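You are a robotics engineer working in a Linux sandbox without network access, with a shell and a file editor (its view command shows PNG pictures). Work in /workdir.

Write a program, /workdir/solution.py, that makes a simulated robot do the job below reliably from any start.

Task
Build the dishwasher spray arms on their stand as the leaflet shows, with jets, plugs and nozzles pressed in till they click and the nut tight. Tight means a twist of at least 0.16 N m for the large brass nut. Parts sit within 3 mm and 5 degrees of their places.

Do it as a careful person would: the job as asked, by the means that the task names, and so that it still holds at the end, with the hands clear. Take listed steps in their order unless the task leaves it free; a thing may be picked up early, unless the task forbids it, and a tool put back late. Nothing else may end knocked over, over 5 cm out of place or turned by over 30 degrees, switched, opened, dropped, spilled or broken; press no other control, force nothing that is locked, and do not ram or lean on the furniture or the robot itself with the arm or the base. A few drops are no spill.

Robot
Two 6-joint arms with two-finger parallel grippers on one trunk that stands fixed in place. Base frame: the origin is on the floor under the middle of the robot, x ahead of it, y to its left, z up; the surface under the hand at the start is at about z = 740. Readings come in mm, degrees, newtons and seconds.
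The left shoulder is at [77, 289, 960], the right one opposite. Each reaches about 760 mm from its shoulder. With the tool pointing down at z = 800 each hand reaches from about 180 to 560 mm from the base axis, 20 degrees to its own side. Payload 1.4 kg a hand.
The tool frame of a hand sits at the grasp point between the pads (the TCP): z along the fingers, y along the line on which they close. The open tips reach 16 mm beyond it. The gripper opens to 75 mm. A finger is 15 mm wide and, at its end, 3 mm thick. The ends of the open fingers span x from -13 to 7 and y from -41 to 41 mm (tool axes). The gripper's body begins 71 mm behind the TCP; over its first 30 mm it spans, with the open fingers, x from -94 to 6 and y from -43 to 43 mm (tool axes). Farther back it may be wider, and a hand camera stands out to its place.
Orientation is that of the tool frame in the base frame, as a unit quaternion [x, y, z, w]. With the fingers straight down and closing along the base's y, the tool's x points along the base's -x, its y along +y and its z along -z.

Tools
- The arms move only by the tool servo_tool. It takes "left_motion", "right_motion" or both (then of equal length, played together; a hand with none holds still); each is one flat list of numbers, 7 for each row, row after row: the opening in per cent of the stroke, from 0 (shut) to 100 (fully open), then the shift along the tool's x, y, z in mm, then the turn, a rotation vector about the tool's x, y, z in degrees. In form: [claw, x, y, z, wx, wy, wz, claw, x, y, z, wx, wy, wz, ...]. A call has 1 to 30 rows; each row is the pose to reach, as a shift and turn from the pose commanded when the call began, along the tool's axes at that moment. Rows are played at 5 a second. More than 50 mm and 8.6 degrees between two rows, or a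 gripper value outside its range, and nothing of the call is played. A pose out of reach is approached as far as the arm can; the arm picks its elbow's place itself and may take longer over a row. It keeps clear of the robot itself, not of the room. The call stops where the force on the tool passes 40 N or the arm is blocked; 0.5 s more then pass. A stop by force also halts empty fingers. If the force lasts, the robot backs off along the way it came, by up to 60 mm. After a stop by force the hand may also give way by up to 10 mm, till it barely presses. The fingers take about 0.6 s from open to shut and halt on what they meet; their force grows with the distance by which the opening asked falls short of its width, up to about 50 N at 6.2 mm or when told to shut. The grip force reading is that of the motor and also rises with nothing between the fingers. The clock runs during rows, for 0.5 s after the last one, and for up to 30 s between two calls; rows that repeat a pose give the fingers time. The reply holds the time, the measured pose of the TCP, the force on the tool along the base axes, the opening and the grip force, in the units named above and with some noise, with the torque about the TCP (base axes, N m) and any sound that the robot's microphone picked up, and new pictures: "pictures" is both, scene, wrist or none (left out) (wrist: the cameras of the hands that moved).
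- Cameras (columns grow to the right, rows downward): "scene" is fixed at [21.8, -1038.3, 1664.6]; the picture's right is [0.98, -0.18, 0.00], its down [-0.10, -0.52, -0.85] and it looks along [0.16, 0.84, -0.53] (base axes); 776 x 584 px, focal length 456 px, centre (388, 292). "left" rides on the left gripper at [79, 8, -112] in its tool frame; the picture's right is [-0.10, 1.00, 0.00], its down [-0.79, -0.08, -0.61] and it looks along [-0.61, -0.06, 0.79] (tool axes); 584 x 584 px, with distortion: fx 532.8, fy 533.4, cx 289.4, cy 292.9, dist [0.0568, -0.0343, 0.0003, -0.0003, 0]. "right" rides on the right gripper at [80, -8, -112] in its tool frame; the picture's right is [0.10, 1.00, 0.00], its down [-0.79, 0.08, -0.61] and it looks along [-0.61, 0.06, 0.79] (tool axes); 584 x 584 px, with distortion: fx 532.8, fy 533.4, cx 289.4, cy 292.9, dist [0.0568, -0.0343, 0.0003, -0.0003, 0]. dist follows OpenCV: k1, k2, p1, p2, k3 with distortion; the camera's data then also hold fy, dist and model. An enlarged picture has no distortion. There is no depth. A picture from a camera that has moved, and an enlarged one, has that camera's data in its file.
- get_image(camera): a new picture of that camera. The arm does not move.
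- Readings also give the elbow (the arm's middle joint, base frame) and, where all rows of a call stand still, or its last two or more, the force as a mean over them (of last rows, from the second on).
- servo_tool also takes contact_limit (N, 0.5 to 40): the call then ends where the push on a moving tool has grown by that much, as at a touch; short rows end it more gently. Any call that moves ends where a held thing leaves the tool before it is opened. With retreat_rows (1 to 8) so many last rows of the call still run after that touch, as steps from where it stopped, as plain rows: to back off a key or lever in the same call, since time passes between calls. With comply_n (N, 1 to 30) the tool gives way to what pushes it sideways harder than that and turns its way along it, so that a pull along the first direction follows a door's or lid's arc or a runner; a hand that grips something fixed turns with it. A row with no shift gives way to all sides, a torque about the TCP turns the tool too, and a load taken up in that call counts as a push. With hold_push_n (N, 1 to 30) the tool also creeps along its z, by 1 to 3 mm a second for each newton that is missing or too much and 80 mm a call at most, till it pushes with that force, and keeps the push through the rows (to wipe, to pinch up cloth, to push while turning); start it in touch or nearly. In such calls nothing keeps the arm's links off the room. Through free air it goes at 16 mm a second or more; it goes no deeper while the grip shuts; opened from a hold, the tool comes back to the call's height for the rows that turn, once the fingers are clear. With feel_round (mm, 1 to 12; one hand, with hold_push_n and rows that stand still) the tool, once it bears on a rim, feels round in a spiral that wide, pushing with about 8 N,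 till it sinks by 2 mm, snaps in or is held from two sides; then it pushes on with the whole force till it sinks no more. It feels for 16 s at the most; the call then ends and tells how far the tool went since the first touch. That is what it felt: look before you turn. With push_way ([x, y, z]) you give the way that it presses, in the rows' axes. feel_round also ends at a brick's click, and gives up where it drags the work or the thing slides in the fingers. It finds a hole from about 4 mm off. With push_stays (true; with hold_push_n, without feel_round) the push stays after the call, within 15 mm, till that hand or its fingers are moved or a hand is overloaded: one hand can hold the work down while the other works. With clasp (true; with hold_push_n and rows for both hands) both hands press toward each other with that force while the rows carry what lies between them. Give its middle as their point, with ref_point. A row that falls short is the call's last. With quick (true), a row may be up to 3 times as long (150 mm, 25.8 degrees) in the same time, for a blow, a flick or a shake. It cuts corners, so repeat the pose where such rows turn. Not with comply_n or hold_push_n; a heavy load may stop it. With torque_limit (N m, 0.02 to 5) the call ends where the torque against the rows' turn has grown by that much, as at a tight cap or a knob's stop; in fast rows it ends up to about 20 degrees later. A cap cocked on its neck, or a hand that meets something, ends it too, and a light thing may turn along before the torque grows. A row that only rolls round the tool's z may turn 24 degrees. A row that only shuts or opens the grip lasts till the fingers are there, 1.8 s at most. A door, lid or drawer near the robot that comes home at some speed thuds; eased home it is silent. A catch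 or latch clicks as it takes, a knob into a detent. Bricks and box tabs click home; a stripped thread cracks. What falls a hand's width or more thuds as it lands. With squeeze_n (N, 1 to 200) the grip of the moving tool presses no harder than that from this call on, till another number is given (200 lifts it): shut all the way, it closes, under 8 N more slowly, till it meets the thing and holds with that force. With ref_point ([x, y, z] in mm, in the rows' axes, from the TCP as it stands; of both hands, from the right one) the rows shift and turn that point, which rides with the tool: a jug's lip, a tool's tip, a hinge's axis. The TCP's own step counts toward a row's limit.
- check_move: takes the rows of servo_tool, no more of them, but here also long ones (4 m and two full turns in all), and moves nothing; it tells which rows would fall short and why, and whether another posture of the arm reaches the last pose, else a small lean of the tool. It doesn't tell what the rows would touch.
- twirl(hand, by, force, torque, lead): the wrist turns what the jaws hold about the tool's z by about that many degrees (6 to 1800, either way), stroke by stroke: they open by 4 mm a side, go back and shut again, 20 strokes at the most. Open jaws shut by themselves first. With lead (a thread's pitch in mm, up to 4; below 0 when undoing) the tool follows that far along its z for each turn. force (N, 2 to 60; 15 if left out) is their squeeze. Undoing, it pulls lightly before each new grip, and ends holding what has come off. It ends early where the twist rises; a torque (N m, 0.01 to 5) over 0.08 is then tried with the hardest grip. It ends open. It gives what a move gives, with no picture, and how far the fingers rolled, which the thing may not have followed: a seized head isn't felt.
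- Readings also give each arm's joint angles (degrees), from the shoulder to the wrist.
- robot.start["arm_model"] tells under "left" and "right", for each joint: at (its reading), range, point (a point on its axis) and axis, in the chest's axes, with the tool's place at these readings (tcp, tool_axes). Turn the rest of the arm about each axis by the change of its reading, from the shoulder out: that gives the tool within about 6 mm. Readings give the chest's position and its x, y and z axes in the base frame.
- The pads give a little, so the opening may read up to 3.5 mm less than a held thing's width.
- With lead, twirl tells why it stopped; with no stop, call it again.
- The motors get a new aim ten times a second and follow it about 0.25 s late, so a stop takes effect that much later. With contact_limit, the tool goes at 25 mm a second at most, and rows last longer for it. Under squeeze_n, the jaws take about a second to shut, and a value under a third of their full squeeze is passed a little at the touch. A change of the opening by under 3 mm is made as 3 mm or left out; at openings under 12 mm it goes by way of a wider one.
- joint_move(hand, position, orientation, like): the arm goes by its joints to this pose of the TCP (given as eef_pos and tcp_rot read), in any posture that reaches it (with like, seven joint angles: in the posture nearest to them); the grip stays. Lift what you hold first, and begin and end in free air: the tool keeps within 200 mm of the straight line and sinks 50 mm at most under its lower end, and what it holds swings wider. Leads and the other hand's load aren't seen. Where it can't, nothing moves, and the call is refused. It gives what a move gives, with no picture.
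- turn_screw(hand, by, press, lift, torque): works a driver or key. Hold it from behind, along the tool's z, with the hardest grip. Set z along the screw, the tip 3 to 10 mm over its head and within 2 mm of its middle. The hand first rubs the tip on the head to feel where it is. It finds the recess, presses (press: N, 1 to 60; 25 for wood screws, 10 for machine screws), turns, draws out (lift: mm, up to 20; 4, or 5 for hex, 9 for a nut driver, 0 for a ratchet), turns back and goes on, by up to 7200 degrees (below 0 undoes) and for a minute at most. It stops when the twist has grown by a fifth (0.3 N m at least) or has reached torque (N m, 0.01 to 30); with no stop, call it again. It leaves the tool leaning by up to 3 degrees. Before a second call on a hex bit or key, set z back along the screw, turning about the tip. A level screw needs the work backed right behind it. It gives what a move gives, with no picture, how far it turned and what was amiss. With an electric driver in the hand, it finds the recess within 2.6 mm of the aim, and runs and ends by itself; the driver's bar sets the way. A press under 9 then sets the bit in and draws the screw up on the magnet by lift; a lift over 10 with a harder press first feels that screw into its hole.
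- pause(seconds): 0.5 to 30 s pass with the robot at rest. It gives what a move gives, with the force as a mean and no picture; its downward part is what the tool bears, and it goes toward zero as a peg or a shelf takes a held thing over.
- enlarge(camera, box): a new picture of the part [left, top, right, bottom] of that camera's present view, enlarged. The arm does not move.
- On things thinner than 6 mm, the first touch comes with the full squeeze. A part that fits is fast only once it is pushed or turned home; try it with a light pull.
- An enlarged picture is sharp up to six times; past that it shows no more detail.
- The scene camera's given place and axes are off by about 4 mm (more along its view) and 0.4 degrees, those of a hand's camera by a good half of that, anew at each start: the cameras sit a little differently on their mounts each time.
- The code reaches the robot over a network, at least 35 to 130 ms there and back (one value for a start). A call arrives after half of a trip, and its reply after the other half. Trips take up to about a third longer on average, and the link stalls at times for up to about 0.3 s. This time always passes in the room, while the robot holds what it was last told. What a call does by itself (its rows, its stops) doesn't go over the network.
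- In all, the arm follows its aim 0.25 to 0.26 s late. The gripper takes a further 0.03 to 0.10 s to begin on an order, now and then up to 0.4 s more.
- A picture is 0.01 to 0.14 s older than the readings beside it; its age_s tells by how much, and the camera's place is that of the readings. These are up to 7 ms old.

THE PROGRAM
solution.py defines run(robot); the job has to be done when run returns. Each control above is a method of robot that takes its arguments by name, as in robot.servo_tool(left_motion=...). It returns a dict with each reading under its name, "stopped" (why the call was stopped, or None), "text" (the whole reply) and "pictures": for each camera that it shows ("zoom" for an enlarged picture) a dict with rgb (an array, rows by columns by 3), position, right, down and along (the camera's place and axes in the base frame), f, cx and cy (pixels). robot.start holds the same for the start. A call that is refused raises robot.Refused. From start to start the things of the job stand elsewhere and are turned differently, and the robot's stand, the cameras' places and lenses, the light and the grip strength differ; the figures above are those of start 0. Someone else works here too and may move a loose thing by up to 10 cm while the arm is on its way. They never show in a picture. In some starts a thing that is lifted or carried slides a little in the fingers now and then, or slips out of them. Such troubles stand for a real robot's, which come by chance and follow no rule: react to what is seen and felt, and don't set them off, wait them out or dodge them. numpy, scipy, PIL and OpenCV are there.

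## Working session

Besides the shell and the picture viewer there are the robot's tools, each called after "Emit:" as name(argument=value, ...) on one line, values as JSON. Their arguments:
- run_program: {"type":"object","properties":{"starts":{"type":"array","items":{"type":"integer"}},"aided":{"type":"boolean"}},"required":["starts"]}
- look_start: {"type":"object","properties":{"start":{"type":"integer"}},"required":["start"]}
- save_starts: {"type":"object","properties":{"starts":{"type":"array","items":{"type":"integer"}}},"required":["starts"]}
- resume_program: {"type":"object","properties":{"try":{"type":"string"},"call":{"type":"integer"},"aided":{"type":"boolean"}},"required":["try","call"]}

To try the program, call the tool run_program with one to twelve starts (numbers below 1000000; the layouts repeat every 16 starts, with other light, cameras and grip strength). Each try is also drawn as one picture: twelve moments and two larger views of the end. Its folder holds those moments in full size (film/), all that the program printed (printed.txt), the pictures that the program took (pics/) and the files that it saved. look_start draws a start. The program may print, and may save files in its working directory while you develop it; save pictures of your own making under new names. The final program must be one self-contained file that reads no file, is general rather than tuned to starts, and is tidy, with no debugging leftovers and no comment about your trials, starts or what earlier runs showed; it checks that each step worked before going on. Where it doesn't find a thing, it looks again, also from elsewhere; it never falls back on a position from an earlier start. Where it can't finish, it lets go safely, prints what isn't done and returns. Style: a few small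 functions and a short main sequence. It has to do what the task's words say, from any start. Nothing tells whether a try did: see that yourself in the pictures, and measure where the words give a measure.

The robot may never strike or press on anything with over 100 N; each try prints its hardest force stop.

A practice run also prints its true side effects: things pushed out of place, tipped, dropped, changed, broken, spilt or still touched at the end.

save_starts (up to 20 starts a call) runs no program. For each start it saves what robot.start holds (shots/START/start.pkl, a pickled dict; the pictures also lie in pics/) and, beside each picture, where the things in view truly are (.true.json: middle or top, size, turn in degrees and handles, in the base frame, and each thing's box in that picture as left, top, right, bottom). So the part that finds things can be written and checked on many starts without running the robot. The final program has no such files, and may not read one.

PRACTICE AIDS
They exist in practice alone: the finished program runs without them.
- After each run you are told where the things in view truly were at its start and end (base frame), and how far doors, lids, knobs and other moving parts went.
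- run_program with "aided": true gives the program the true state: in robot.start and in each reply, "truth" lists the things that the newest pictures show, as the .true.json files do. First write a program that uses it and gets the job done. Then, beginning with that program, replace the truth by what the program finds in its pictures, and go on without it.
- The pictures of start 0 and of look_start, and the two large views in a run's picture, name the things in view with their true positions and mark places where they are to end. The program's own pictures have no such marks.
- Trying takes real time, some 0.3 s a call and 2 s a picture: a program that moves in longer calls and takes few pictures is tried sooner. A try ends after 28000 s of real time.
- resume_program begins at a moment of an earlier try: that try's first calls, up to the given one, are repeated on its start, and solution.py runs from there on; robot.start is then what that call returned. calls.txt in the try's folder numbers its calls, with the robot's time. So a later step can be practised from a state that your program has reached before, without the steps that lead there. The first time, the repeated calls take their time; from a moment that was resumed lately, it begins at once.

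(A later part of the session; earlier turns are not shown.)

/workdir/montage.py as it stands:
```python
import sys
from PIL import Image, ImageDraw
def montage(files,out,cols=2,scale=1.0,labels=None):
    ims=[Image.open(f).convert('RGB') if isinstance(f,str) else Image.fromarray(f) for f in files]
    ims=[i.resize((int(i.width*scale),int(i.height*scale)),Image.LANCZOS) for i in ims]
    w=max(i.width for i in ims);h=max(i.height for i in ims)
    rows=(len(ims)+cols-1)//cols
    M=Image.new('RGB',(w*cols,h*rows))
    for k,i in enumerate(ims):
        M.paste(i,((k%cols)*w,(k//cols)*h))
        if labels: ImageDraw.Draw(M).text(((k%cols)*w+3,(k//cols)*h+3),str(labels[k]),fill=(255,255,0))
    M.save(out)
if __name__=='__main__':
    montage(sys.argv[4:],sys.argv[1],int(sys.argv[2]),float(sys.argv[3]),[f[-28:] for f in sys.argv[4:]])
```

View /workdir/v/a.png

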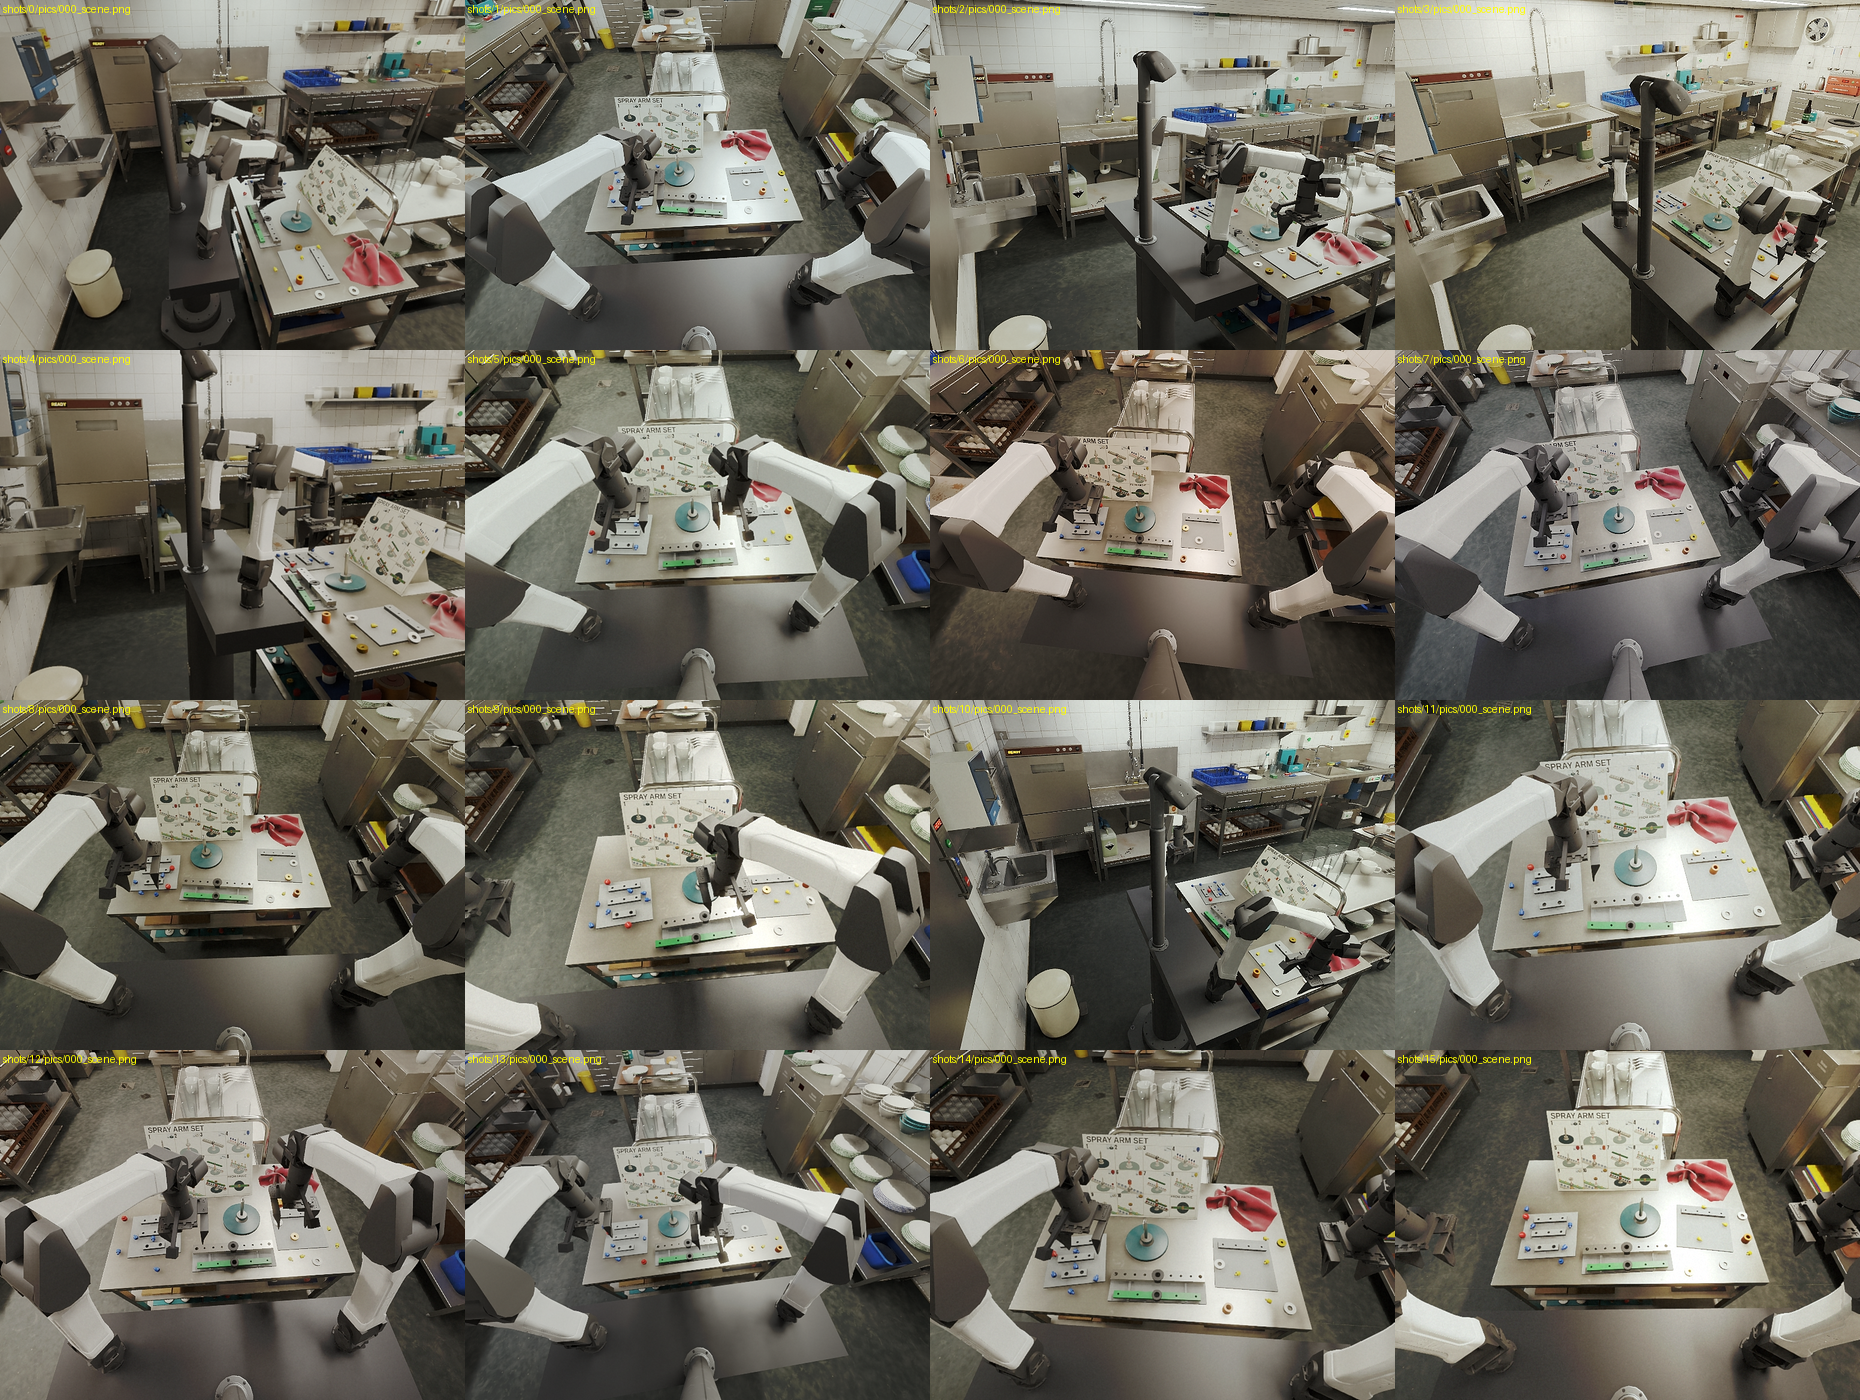

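```bash
cd /workdir; cat > solution.py <<'EOF'
import numpy as np
from PIL import Image
def run(robot):
    boxes={'leaf':[250,95,450,250],'l1':[250,100,355,180],'l2':[345,100,450,180],'l3':[255,165,355,240],'l4':[345,165,450,240],
     'left':[170,250,320,380],'mid':[310,230,480,390],'right':[470,240,620,380]}
    for k,b in boxes.items():
        r=robot.enlarge(camera='scene',box=b)
        p=r['pictures']['zoom']
        print(k,p['rgb'].shape,{a:b for a,b in p.items() if a!='rgb'}, r['text'])
        Image.fromarray(p['rgb']).save(f'z_{k}.png')
EOF
```

```text
(no output)
```

Emit:
run_program(starts=[15])

```text
start 15: the program ran to its end; ended at 4 s after 8 calls; force stops 0; side effects: none; picture: runs/003_start15/film.png
truly, at the start (base frame, mm): spray arm stand middle [518.0, -52.0, 812.0], turned -98.0 degrees; white bearing ring middle [333.0, -333.0, 745.0], turned 179.0 degrees; steel wash arm middle [388.0, 2.0, 765.0], turned -88.0 degrees; orange spacer middle [427.0, -430.0, 755.0], turned 133.0 degrees; green rinse arm middle [325.0, -1.0, 762.0], turned -88.0 degrees; white bearing ring middle [534.0, -448.0, 745.0], turned -89.0 degrees; blue wash jet middle [398.0, 222.0, 756.0], turned 62.0 degrees; blue wash jet middle [486.0, 352.0, 756.0], turned 74.0 degrees; blue wash jet middle [348.0, 227.0, 750.0], turned 148.0 degrees; blue wash jet middle [396.0, 351.0, 756.0], turned -2.0 degrees; blue wash jet middle [490.0, 212.0, 756.0], turned 123.0 degrees; blue wash jet middle [576.0, 395.0, 748.0], turned -92.0 degrees; red end plug middle [528.0, 382.0, 758.0], turned -116.0 degrees; red end plug middle [447.0, 377.0, 758.0], turned -86.0 degrees; yellow rinse nozzle middle [571.0, -305.0, 755.0], turned 163.0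 degrees; yellow rinse nozzle middle [427.0, -262.0, 755.0], turned 138.0 degrees
truly, at the end (base frame, mm): spray arm stand middle [518.0, -52.0, 812.0], turned -98.0 degrees; white bearing ring middle [333.0, -333.0, 745.0], turned 179.0 degrees; steel wash arm middle [388.0, 2.0, 765.0], turned -88.0 degrees; orange spacer middle [427.0, -430.0, 755.0], turned 133.0 degrees; green rinse arm middle [325.0, -1.0, 762.0], turned -88.0 degrees; white bearing ring middle [534.0, -448.0, 745.0], turned -89.0 degrees; blue wash jet middle [398.0, 222.0, 756.0], turned 62.0 degrees; blue wash jet middle [486.0, 352.0, 756.0], turned 74.0 degrees; blue wash jet middle [348.0, 227.0, 750.0], turned 148.0 degrees; blue wash jet middle [396.0, 351.0, 756.0], turned -2.0 degrees; blue wash jet middle [490.0, 212.0, 756.0], turned 123.0 degrees; blue wash jet middle [576.0, 395.0, 748.0], turned -92.0 degrees; red end plug middle [528.0, 382.0, 758.0], turned -116.0 degrees; red end plug middle [447.0, 377.0, 758.0], turned -86.0 degrees; yellow rinse nozzle middle [571.0, -305.0, 755.0], turned 163.0 degrees; yellow rinse nozzle middle [427.0, -262.0, 755.0], turned 138.0 degrees
 {'position': array([ 2.4300e+01, -5.0000e-01,  1.4918e+03]), 'right': array([-0.0072, -1.    ,  0.    ]), 'down': array([-0.8413,  0.0061, -0.5405]), 'along': array([ 0.5405, -0.0039, -0.8414]), 'f': 1469.2, 'cx': 531.2, 'cy': 742.2, 'age_s': 0.044} 3.77 times; it has an f, cx and cy of its own
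l1 (584, 776, 3) {'position': array([ 2.4300e+01, -5.0000e-01,  1.4918e+03]), 'right': array([-0.0072, -1.    ,  0.    ]), 'down': array([-0.8413,  0.0061, -0.5405]), 'along': array([ 0.5405, -0.0039, -0.8414]), 'f': 2846.5, 'cx': 1012.1, 'cy': 1401.6, 'age_s': 0.038} 7.30 times; it has an f, cx and cy of its own
l2 (584, 776, 3) {'position': array([ 2.4300e+01, -5.0000e-01,  1.4918e+03]), 'right': array([-0.0072, -1.    ,  0.    ]), 'down': array([-0.8413,  0.0061, -0.5405]), 'along': array([ 0.5405, -0.0039, -0.8414]), 'f': 2846.5, 'cx': 318.6, 'cy': 1401.6, 'age_s': 0.045} 7.30 times; it has an f, cx and cy of its own
l3 (584, 776, 3) {'position': array([ 2.4300e+01, -5.0000e-01,  1.4918e+03]), 'right': array([-0.0072, -1.    ,  0.    ]), 'down': array([-0.8413,  0.0061, -0.5405]), 'along': array([ 0.5405, -0.0039, -0.8414]), 'f': 3025.9, 'cx': 1032.1, 'cy': 986.5, 'age_s': 0.049} 7.76 times; it has an f, cx and cy of its own
l4 (584, 776, 3) {'position': array([ 2.4300e+01, -5.0000e-01,  1.4918e+03]), 'right': array([-0.0072, -1.    ,  0.    ]), 'down': array([-0.8413,  0.0061, -0.5405]), 'along': array([ 0.5405, -0.0039, -0.8414]), 'f': 2881.8, 'cx': 317.8, 'cy': 953.4, 'age_s': 0.023} 7.39 times; it has an f, cx and cy of its own
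left (584, 776, 3) {'position': array([ 2.4300e+01, -5.0000e-01,  1.4918e+03]), 'right': array([-0.0072, -1.    ,  0.    ]), 'down': array([-0.8413,  0.0061, -0.5405]), 'along': array([ 0.5405, -0.0039, -0.8414]), 'f': 1751.7, 'cx': 1030.4, 'cy': 188.7, 'age_s': 0.053} 4.49 times; it has an f, cx and cy of its own
mid (584, 776, 3) {'position': array([ 2.4300e+01, -5.0000e-01,  1.4918e+03]), 'right': array([-0.0072, -1.    ,  0.    ]), 'down': array([-0.8413,  0.0061, -0.5405]), 'along': array([ 0.5405, -0.0039, -0.8414]), 'f': 1423.2, 'cx': 362.4, 'cy': 226.3, 'age_s': 0.033} 3.65 times; it has an f, cx and cy of its own
right (584, 776, 3) {'position': array([ 2.4300e+01, -5.0000e-01,  1.4918e+03]), 'right': array([-0.0072, -1.    ,  0.    ]), 'down': array([-0.8413,  0.0061, -0.5405]), 'along': array([ 0.5405, -0.0039, -0.8414]), 'f': 1626.6, 'cx': -266.9, 'cy': 216.9, 'age_s': 0.047} 4.17 times; it has an f, cx and cy of its own
```

```bash
cd /workdir; ls -R runs/003_start15; cat runs/003_start15/calls.txt; R=runs/003_start15; python montage.py v/a.png 2 1 $R/z_l1.png $R/z_l2.png $R/z_l3.png $R/z_l4.png; python montage.py v/b.png 2 1 $R/z_leaf.png $R/z_left.png $R/z_mid.png $R/z_right.png
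```

```text
runs/003_start15:
calls.txt
film
film.png
pics
printed.txt
solution.py
z_l1.png
z_l2.png
z_l3.png
z_l4.png
z_leaf.png
z_left.png
z_mid.png
z_right.png

runs/003_start15/film:
00_0s.png
01_0s.png
02_0s.png
03_0s.png
04_0s.png
05_0s.png
06_4s.png
07_4s.png
08_4s.png
09_4s.png
10_4s.png
11_4s.png

runs/003_start15/pics:
000_left.json
000_left.png
000_right.json
000_right.png
000_scene.json
000_scene.png
001_zoom.json
001_zoom.png
002_zoom.json
002_zoom.png
003_zoom.json
003_zoom.png
004_zoom.json
004_zoom.png
005_zoom.json
005_zoom.png
006_zoom.json
006_zoom.png
007_zoom.json
007_zoom.png
008_zoom.json
008_zoom.png
1 0.1 s enlarge
2 0.7 s enlarge
3 1.2 s enlarge
4 1.8 s enlarge
5 2.4 s enlarge
6 2.9 s enlarge
7 3.5 s enlarge
8 4.0 s enlarge
```

View /workdir/v/a.png

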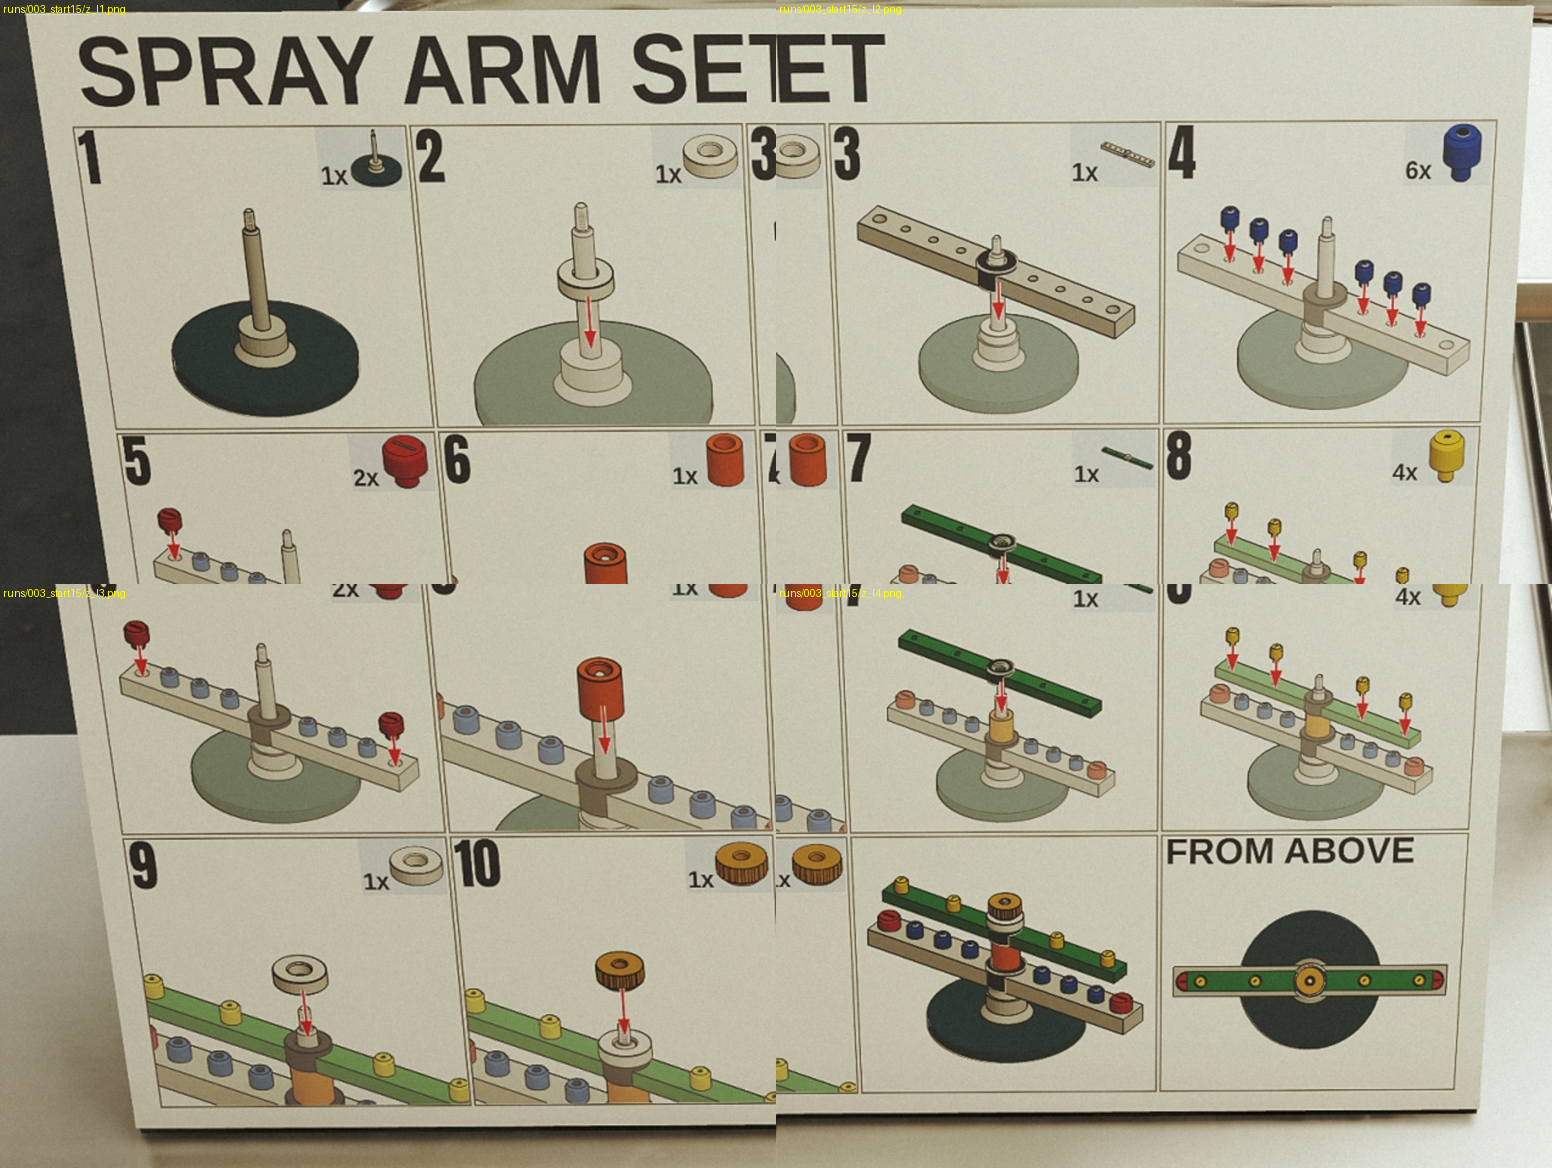

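View /workdir/v/b.png

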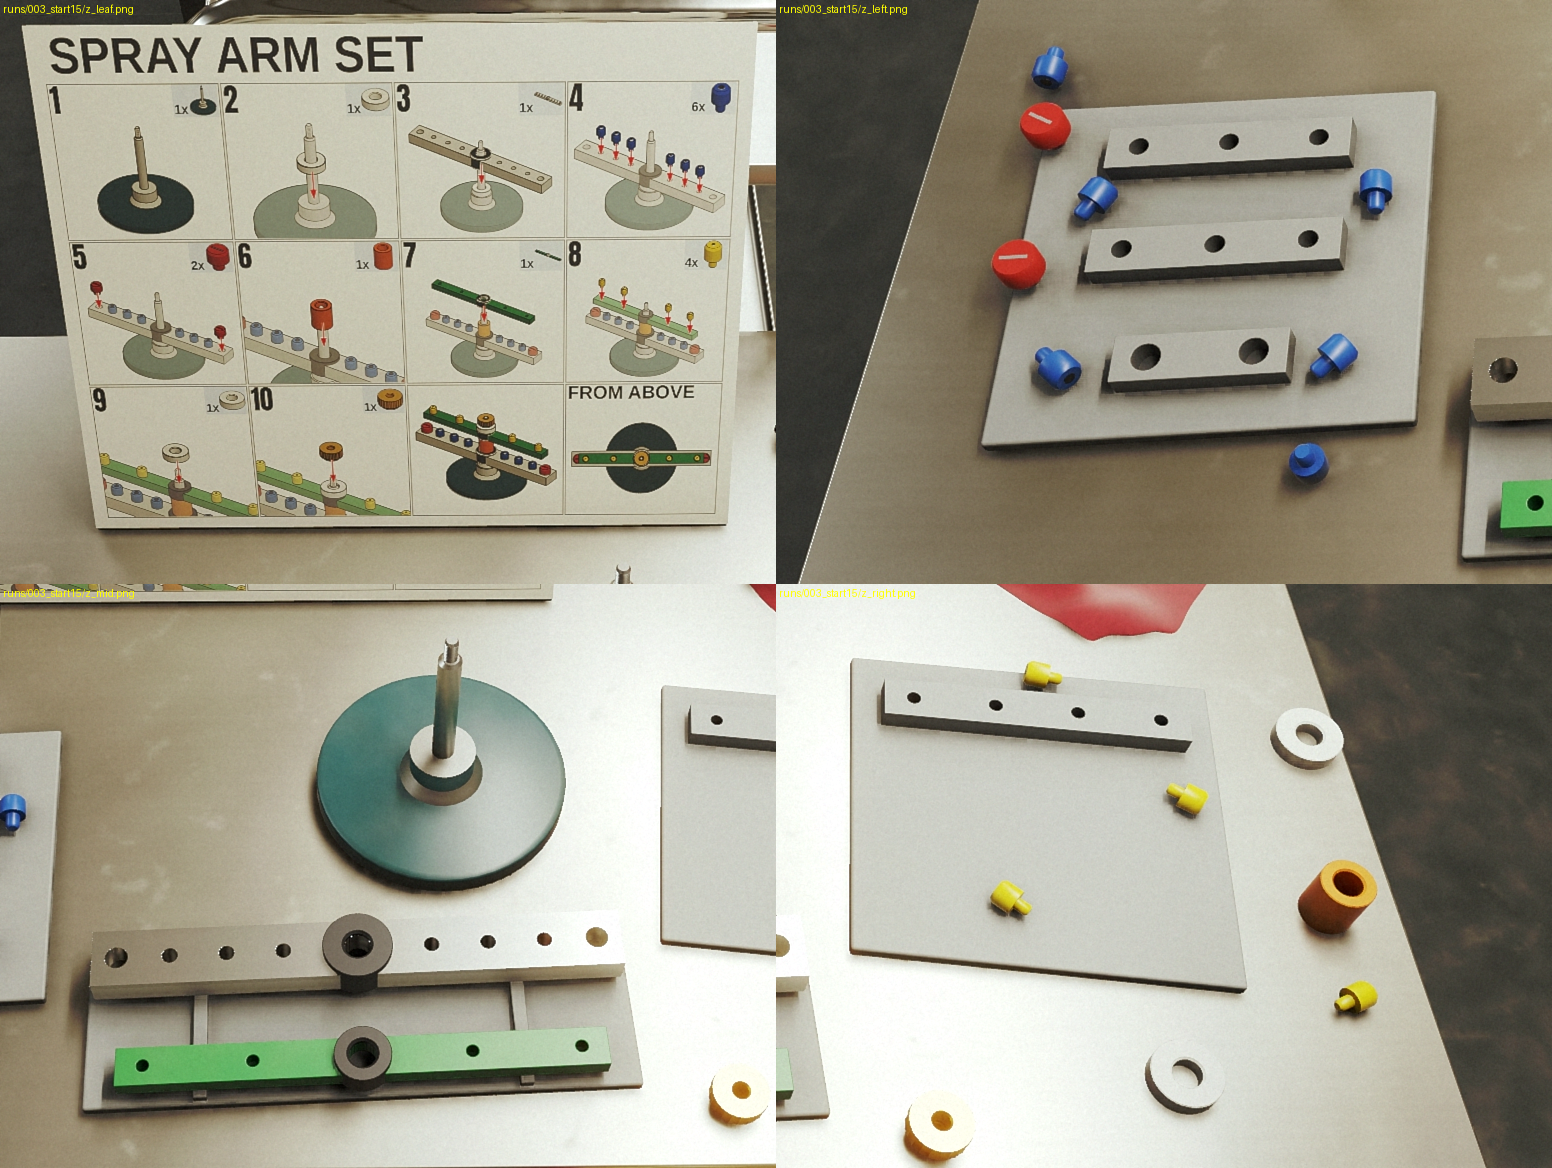

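View /workdir/runs/003_start15/film.png

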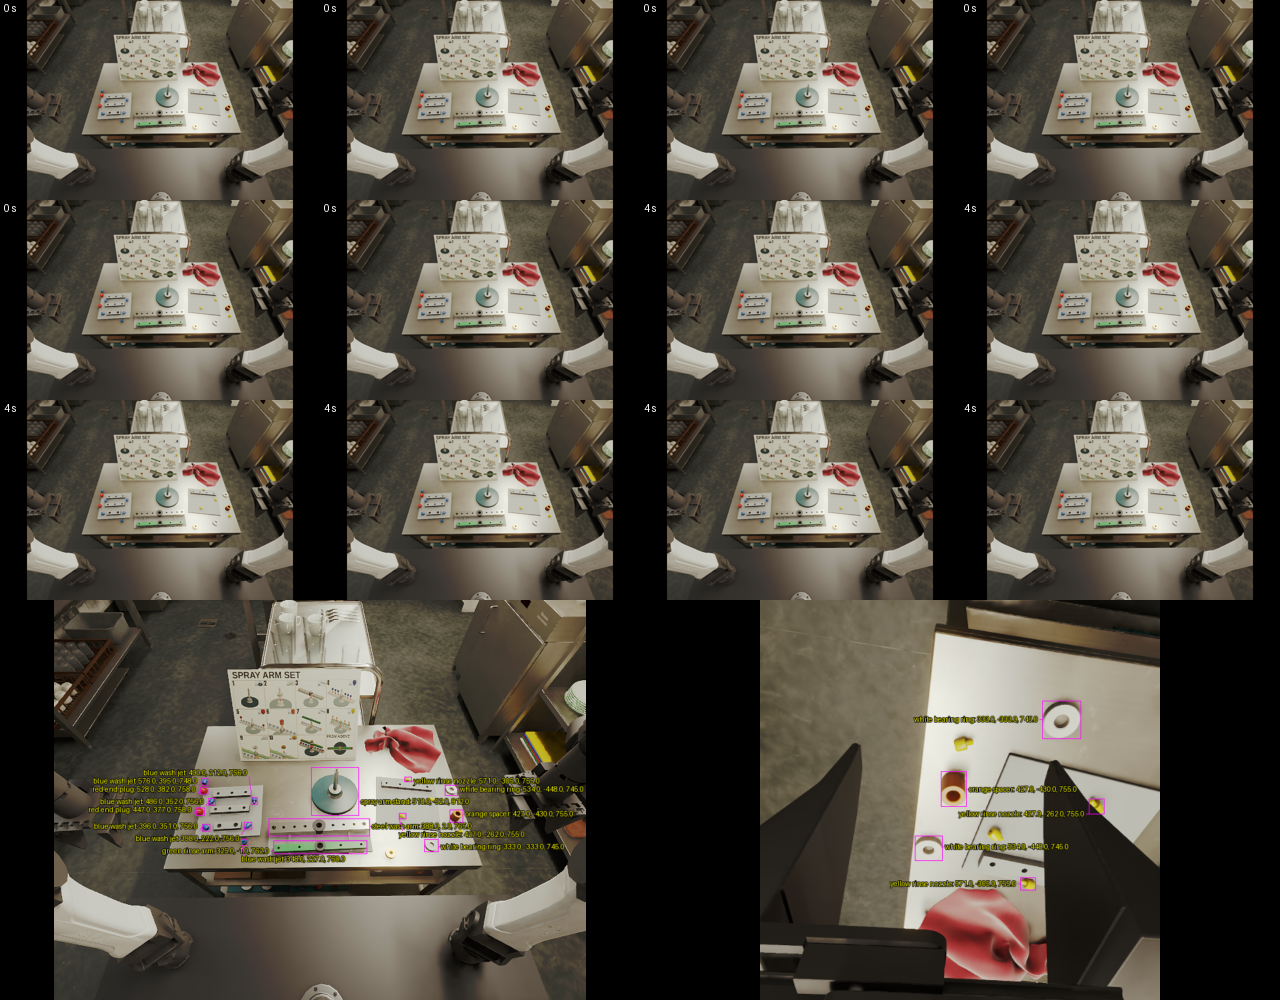

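```bash
cd /workdir; python -c "
import sys,numpy,scipy,cv2,PIL;print(sys.version,numpy.__version__,scipy.__version__,cv2.__version__,PIL.__version__)"; pip list 2>/dev/null | head -50
cat > devbase.py <<'EOF'
import numpy as np, pickle, time, cv2
from scipy.spatial.transform import Rotation as Rot
from scipy.optimize import least_squares
np.set_printoptions(precision=2,suppress=True,linewidth=200)
LOG=[]
class Rec:
    def __init__(s,robot):
        s.r=robot; s.start=robot.start; s.Refused=robot.Refused; s.last=dict(robot.start); LOG.append(('start',{},robot.start))
    def __getattr__(s,n):
        def f(**k):
            t=time.time()
            o=getattr(s.r,n)(**k)
            o['real']=time.time()-t
            LOG.append((n,k,o)); s.last.update(o)
            return o
        return f
    def save(s):
        pickle.dump(LOG,open('log.pkl','wb'))
def unit(v): v=np.asarray(v,float); return v/np.linalg.norm(v)
def pose(r,h): return np.array(r[h+'_eef_pos']),Rot.from_quat(r[h+'_tcp_rot']).as_matrix()
def frame(yaw=0,tilt=0,side=0):
    R0=np.diag([-1.,1,-1])
    return Rot.from_euler('z',yaw,degrees=True).as_matrix()@Rot.from_euler('x',side,degrees=True).as_matrix()@Rot.from_euler('y',-tilt,degrees=True).as_matrix()@R0
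def go(rb,h,p,R,claw=100,pics='none',hold=1,**kw):
    p0,R0=pose(rb.last,h)
    d=R0.T@(np.array(p,float)-p0); w=Rot.from_matrix(R0.T@R).as_rotvec(degrees=True)
    n=int(max(1,np.ceil(np.linalg.norm(d)/30),np.ceil(np.linalg.norm(w)/8)))
    rows=[]
    for i in list(range(1,n+1))+[n]*hold: rows+=[claw,*(d*i/n),*(w*i/n)]
    if pics!='none': kw['pictures']=pics
    return rb.servo_tool(**{h+'_motion':[float(x) for x in rows]},**kw)
def err(rb,h,p,R):
    p0,R0=pose(rb.last,h)
    return p0-p, Rot.from_matrix(R0@R.T).as_rotvec(degrees=True)
EOF
cat > e1.py <<'EOF'
def run(robot):
    rb=Rec(robot)
    try:
        h='left'
        p=np.array([380,150,900.]);R=frame(-20,10)
        o=go(rb,h,p,R); print(o['text'],o['real'], o.keys())
        for i in range(6):
            print(err(rb,h,p,R)); o=go(rb,h,p,R); print(o['real'])
        for ax in range(3):
            for st in [0.5]*8+[-0.5]*16+[2]*4:
                d=np.zeros(3); d[ax]=st
                a=np.array(rb.last[h+'_eef_pos'])
                o=rb.servo_tool(left_motion=[100,*d,0,0,0])
                print(ax,st,np.array(o[h+'_eef_pos'])-a,o[h+'_joint angles'],o[h+'_wrist_force'],round(o['real'],2),o['time_s'])
        o=rb.get_image(camera='left'); print(o['text'],o['real'],o.keys())
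        o=rb.enlarge(camera='left',box=[150,150,430,430]); print(o['text'],o['real'],o.keys())
        o=rb.pause(seconds=2); print(o['text'],o['real'])
        o=rb.check_move(left_motion=[100,-300,0,0,0,0,0]); print(o['text'],o['real'])
        o=rb.joint_move(hand='left',position=[400,300,900],orientation=list(Rot.from_matrix(frame(0,0)).as_quat())); print(o['text'],o['real'])
    finally: rb.save()
EOF
cat devbase.py e1.py > solution.py
```

```text
3.13.15 (main, Aug  5 2026, 12:25:43) [GCC 15.3.0] 2.3.5 1.16.1 4.12.0 12.3.0
```

Emit:
run_program(starts=[15], aided=true)

```text
start 15: the program ran to its end; ended at 84 s after 96 calls; force stops 0; side effects: none; picture: runs/004_start15/film.png
truly, at the start (base frame, mm): spray arm stand middle [518.0, -52.0, 812.0], turned -98.0 degrees; white bearing ring middle [333.0, -333.0, 745.0], turned 179.0 degrees; steel wash arm middle [388.0, 2.0, 765.0], turned -88.0 degrees; orange spacer middle [427.0, -430.0, 755.0], turned 133.0 degrees; green rinse arm middle [325.0, -1.0, 762.0], turned -88.0 degrees; white bearing ring middle [534.0, -448.0, 745.0], turned -89.0 degrees; blue wash jet middle [398.0, 222.0, 756.0], turned 62.0 degrees; blue wash jet middle [486.0, 352.0, 756.0], turned 74.0 degrees; blue wash jet middle [348.0, 227.0, 750.0], turned 148.0 degrees; blue wash jet middle [396.0, 351.0, 756.0], turned -2.0 degrees; blue wash jet middle [490.0, 212.0, 756.0], turned 123.0 degrees; blue wash jet middle [576.0, 395.0, 748.0], turned -92.0 degrees; red end plug middle [528.0, 382.0, 758.0], turned -116.0 degrees; red end plug middle [447.0, 377.0, 758.0], turned -86.0 degrees; yellow rinse nozzle middle [571.0, -305.0, 755.0], turned 163.0 degrees; yellow rinse nozzle middle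 [427.0, -262.0, 755.0], turned 138.0 degrees
truly, at the end (base frame, mm): spray arm stand middle [518.0, -52.0, 812.0], turned -98.0 degrees; white bearing ring middle [333.0, -333.0, 745.0], turned 179.0 degrees; steel wash arm middle [388.0, 2.0, 765.0], turned -88.0 degrees; orange spacer middle [427.0, -430.0, 755.0], turned 133.0 degrees; green rinse arm middle [325.0, -1.0, 762.0], turned -88.0 degrees; white bearing ring middle [534.0, -448.0, 745.0], turned -89.0 degrees; blue wash jet middle [398.0, 222.0, 756.0], turned 62.0 degrees; blue wash jet middle [486.0, 352.0, 756.0], turned 74.0 degrees; blue wash jet middle [348.0, 227.0, 750.0], turned 148.0 degrees; blue wash jet middle [396.0, 351.0, 756.0], turned -2.0 degrees; blue wash jet middle [490.0, 212.0, 756.0], turned 123.0 degrees; red end plug middle [528.0, 382.0, 758.0], turned -116.0 degrees; red end plug middle [447.0, 377.0, 758.0], turned -86.0 degrees; yellow rinse nozzle middle [571.0, -305.0, 755.0], turned 163.0 degrees; yellow rinse nozzle middle [427.0, -262.0, 755.0], turned 138.0 degrees; yellow rinse nozzle middle [490.0, -366.0, 755.0], turned 146.0 degrees
 0.0, 98.1, 50.6, 90.9, 4.8] [0.9, -1.2, -1.0] 0.55 75.6
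2 -0.5 [0. 0. 0.] [24.3, 20.5, 0.0, 98.1, 50.6, 90.9, 4.8] [-0.7, -0.3, -1.6] 0.47 76.4
2 2 [0. 0. 0.] [24.4, 20.5, 0.0, 98.1, 50.6, 90.9, 4.8] [0.2, -0.2, -0.8] 0.8 77.2
2 2 [ 0.  -0.1 -0.1] [24.4, 20.5, 0.0, 98.1, 50.5, 90.9, 4.8] [0.1, -0.8, 1.3] 0.42 78.1
2 2 [ 0.   0.1 -0.1] [24.4, 20.5, 0.0, 98.1, 50.5, 90.9, 4.8] [2.3, -0.8, 1.3] 0.45 78.9
2 2 [ 0.   0.1 -0.1] [24.3, 20.5, 0.0, 98.1, 50.5, 90.9, 4.8] [1.4, -0.6, 1.7] 0.43 79.7
taken 1.2223849296569824 dict_keys(['stopped', 'text', 'taken', 'truth', 'pictures', 'real'])
2.09 times; it has an f, cx and cy of its own 1.2499699592590332 dict_keys(['stopped', 'text', '2.09 times; it has an f, cx and cy of its own', 'truth', 'pictures', 'real'])
time_s: 82.7
left_eef_pos: [385.8, 151.2, 897.9]
left_tcp_rot: [0.168, 0.981, -0.016, 0.093]
left_wrist_force: [1.9, -1.1, 1.4]
left_mean force: [1.03, -0.96, 1.43]
left_moment: [0.0, 0.05, 0.03]
left_opening: 75.0
left_gripper_force: 0.1
left_joint angles: [24.3, 20.5, 0.0, 98.2, 50.5, 90.9, 4.8]
left_elbow: [162.8, 254.0, 1207.2]
right_eef_pos: [268.2, -450.1, 983.5]
right_tcp_rot: [0.006, 1.0, 0.0, -0.008]
right_wrist_force: [0.2, 0.6, -0.4]
right_mean force: [0.08, -0.17, -0.01]
right_moment: [0.0, -0.03, 0.02]
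right_opening: 75.0
right_gripper_force: 0.1
right_joint angles: [-30.6, 5.4, 0.0, 98.3, 77.1, 90.5, -29.8]
right_elbow: [99.0, -323.0, 1222.9]
chest position: [-0.1, -0.1, 959.9]
chest axes: [[1.0, 0.0, 0.0], [0.0, 1.0, 0.0], [0.0, 0.0, 1.0]]
head pan, tilt: [-0.4, 57.3] 1.1729719638824463
left hand would fall short: row 1 (row 1: joint 4 at its end (1 is at the shoulder); short by 160.0 mm and 0.0 degrees; no clear posture reaches the last pose from here) 0.5413980484008789
time_s: 83.9
left_eef_pos: [404.7, 305.4, 901.2]
left_tcp_rot: [-0.017, 1.0, 0.007, 0.022]
left_wrist_force: [-5.9, 0.5, -0.6]
left_moment: [0.01, -0.13, 0.09]
left_opening: 75.0
left_gripper_force: 0.0
left_joint angles: [-0.7, 25.1, 0.0, 91.4, 61.0, 90.8, 1.2]
left_elbow: [191.9, 301.9, 1198.9]
right_eef_pos: [268.3, -450.0, 983.5]
right_tcp_rot: [0.006, 1.0, 0.0, -0.008]
right_wrist_force: [0.5, 0.3, 0.4]
right_moment: [0.02, 0.0, 0.0]
right_opening: 75.0
right_gripper_force: 0.0
right_joint angles: [-30.6, 5.4, 0.0, 98.3, 77.1, 90.5, -29.8]
right_elbow: [99.0, -323.0, 1222.9]
chest position: [-0.1, -0.1, 959.9]
chest axes: [[1.0, 0.0, 0.0], [0.0, 1.0, 0.0], [0.0, 0.0, 1.0]]
head pan, tilt: [-0.4, 57.3] 0.5882885456085205
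```

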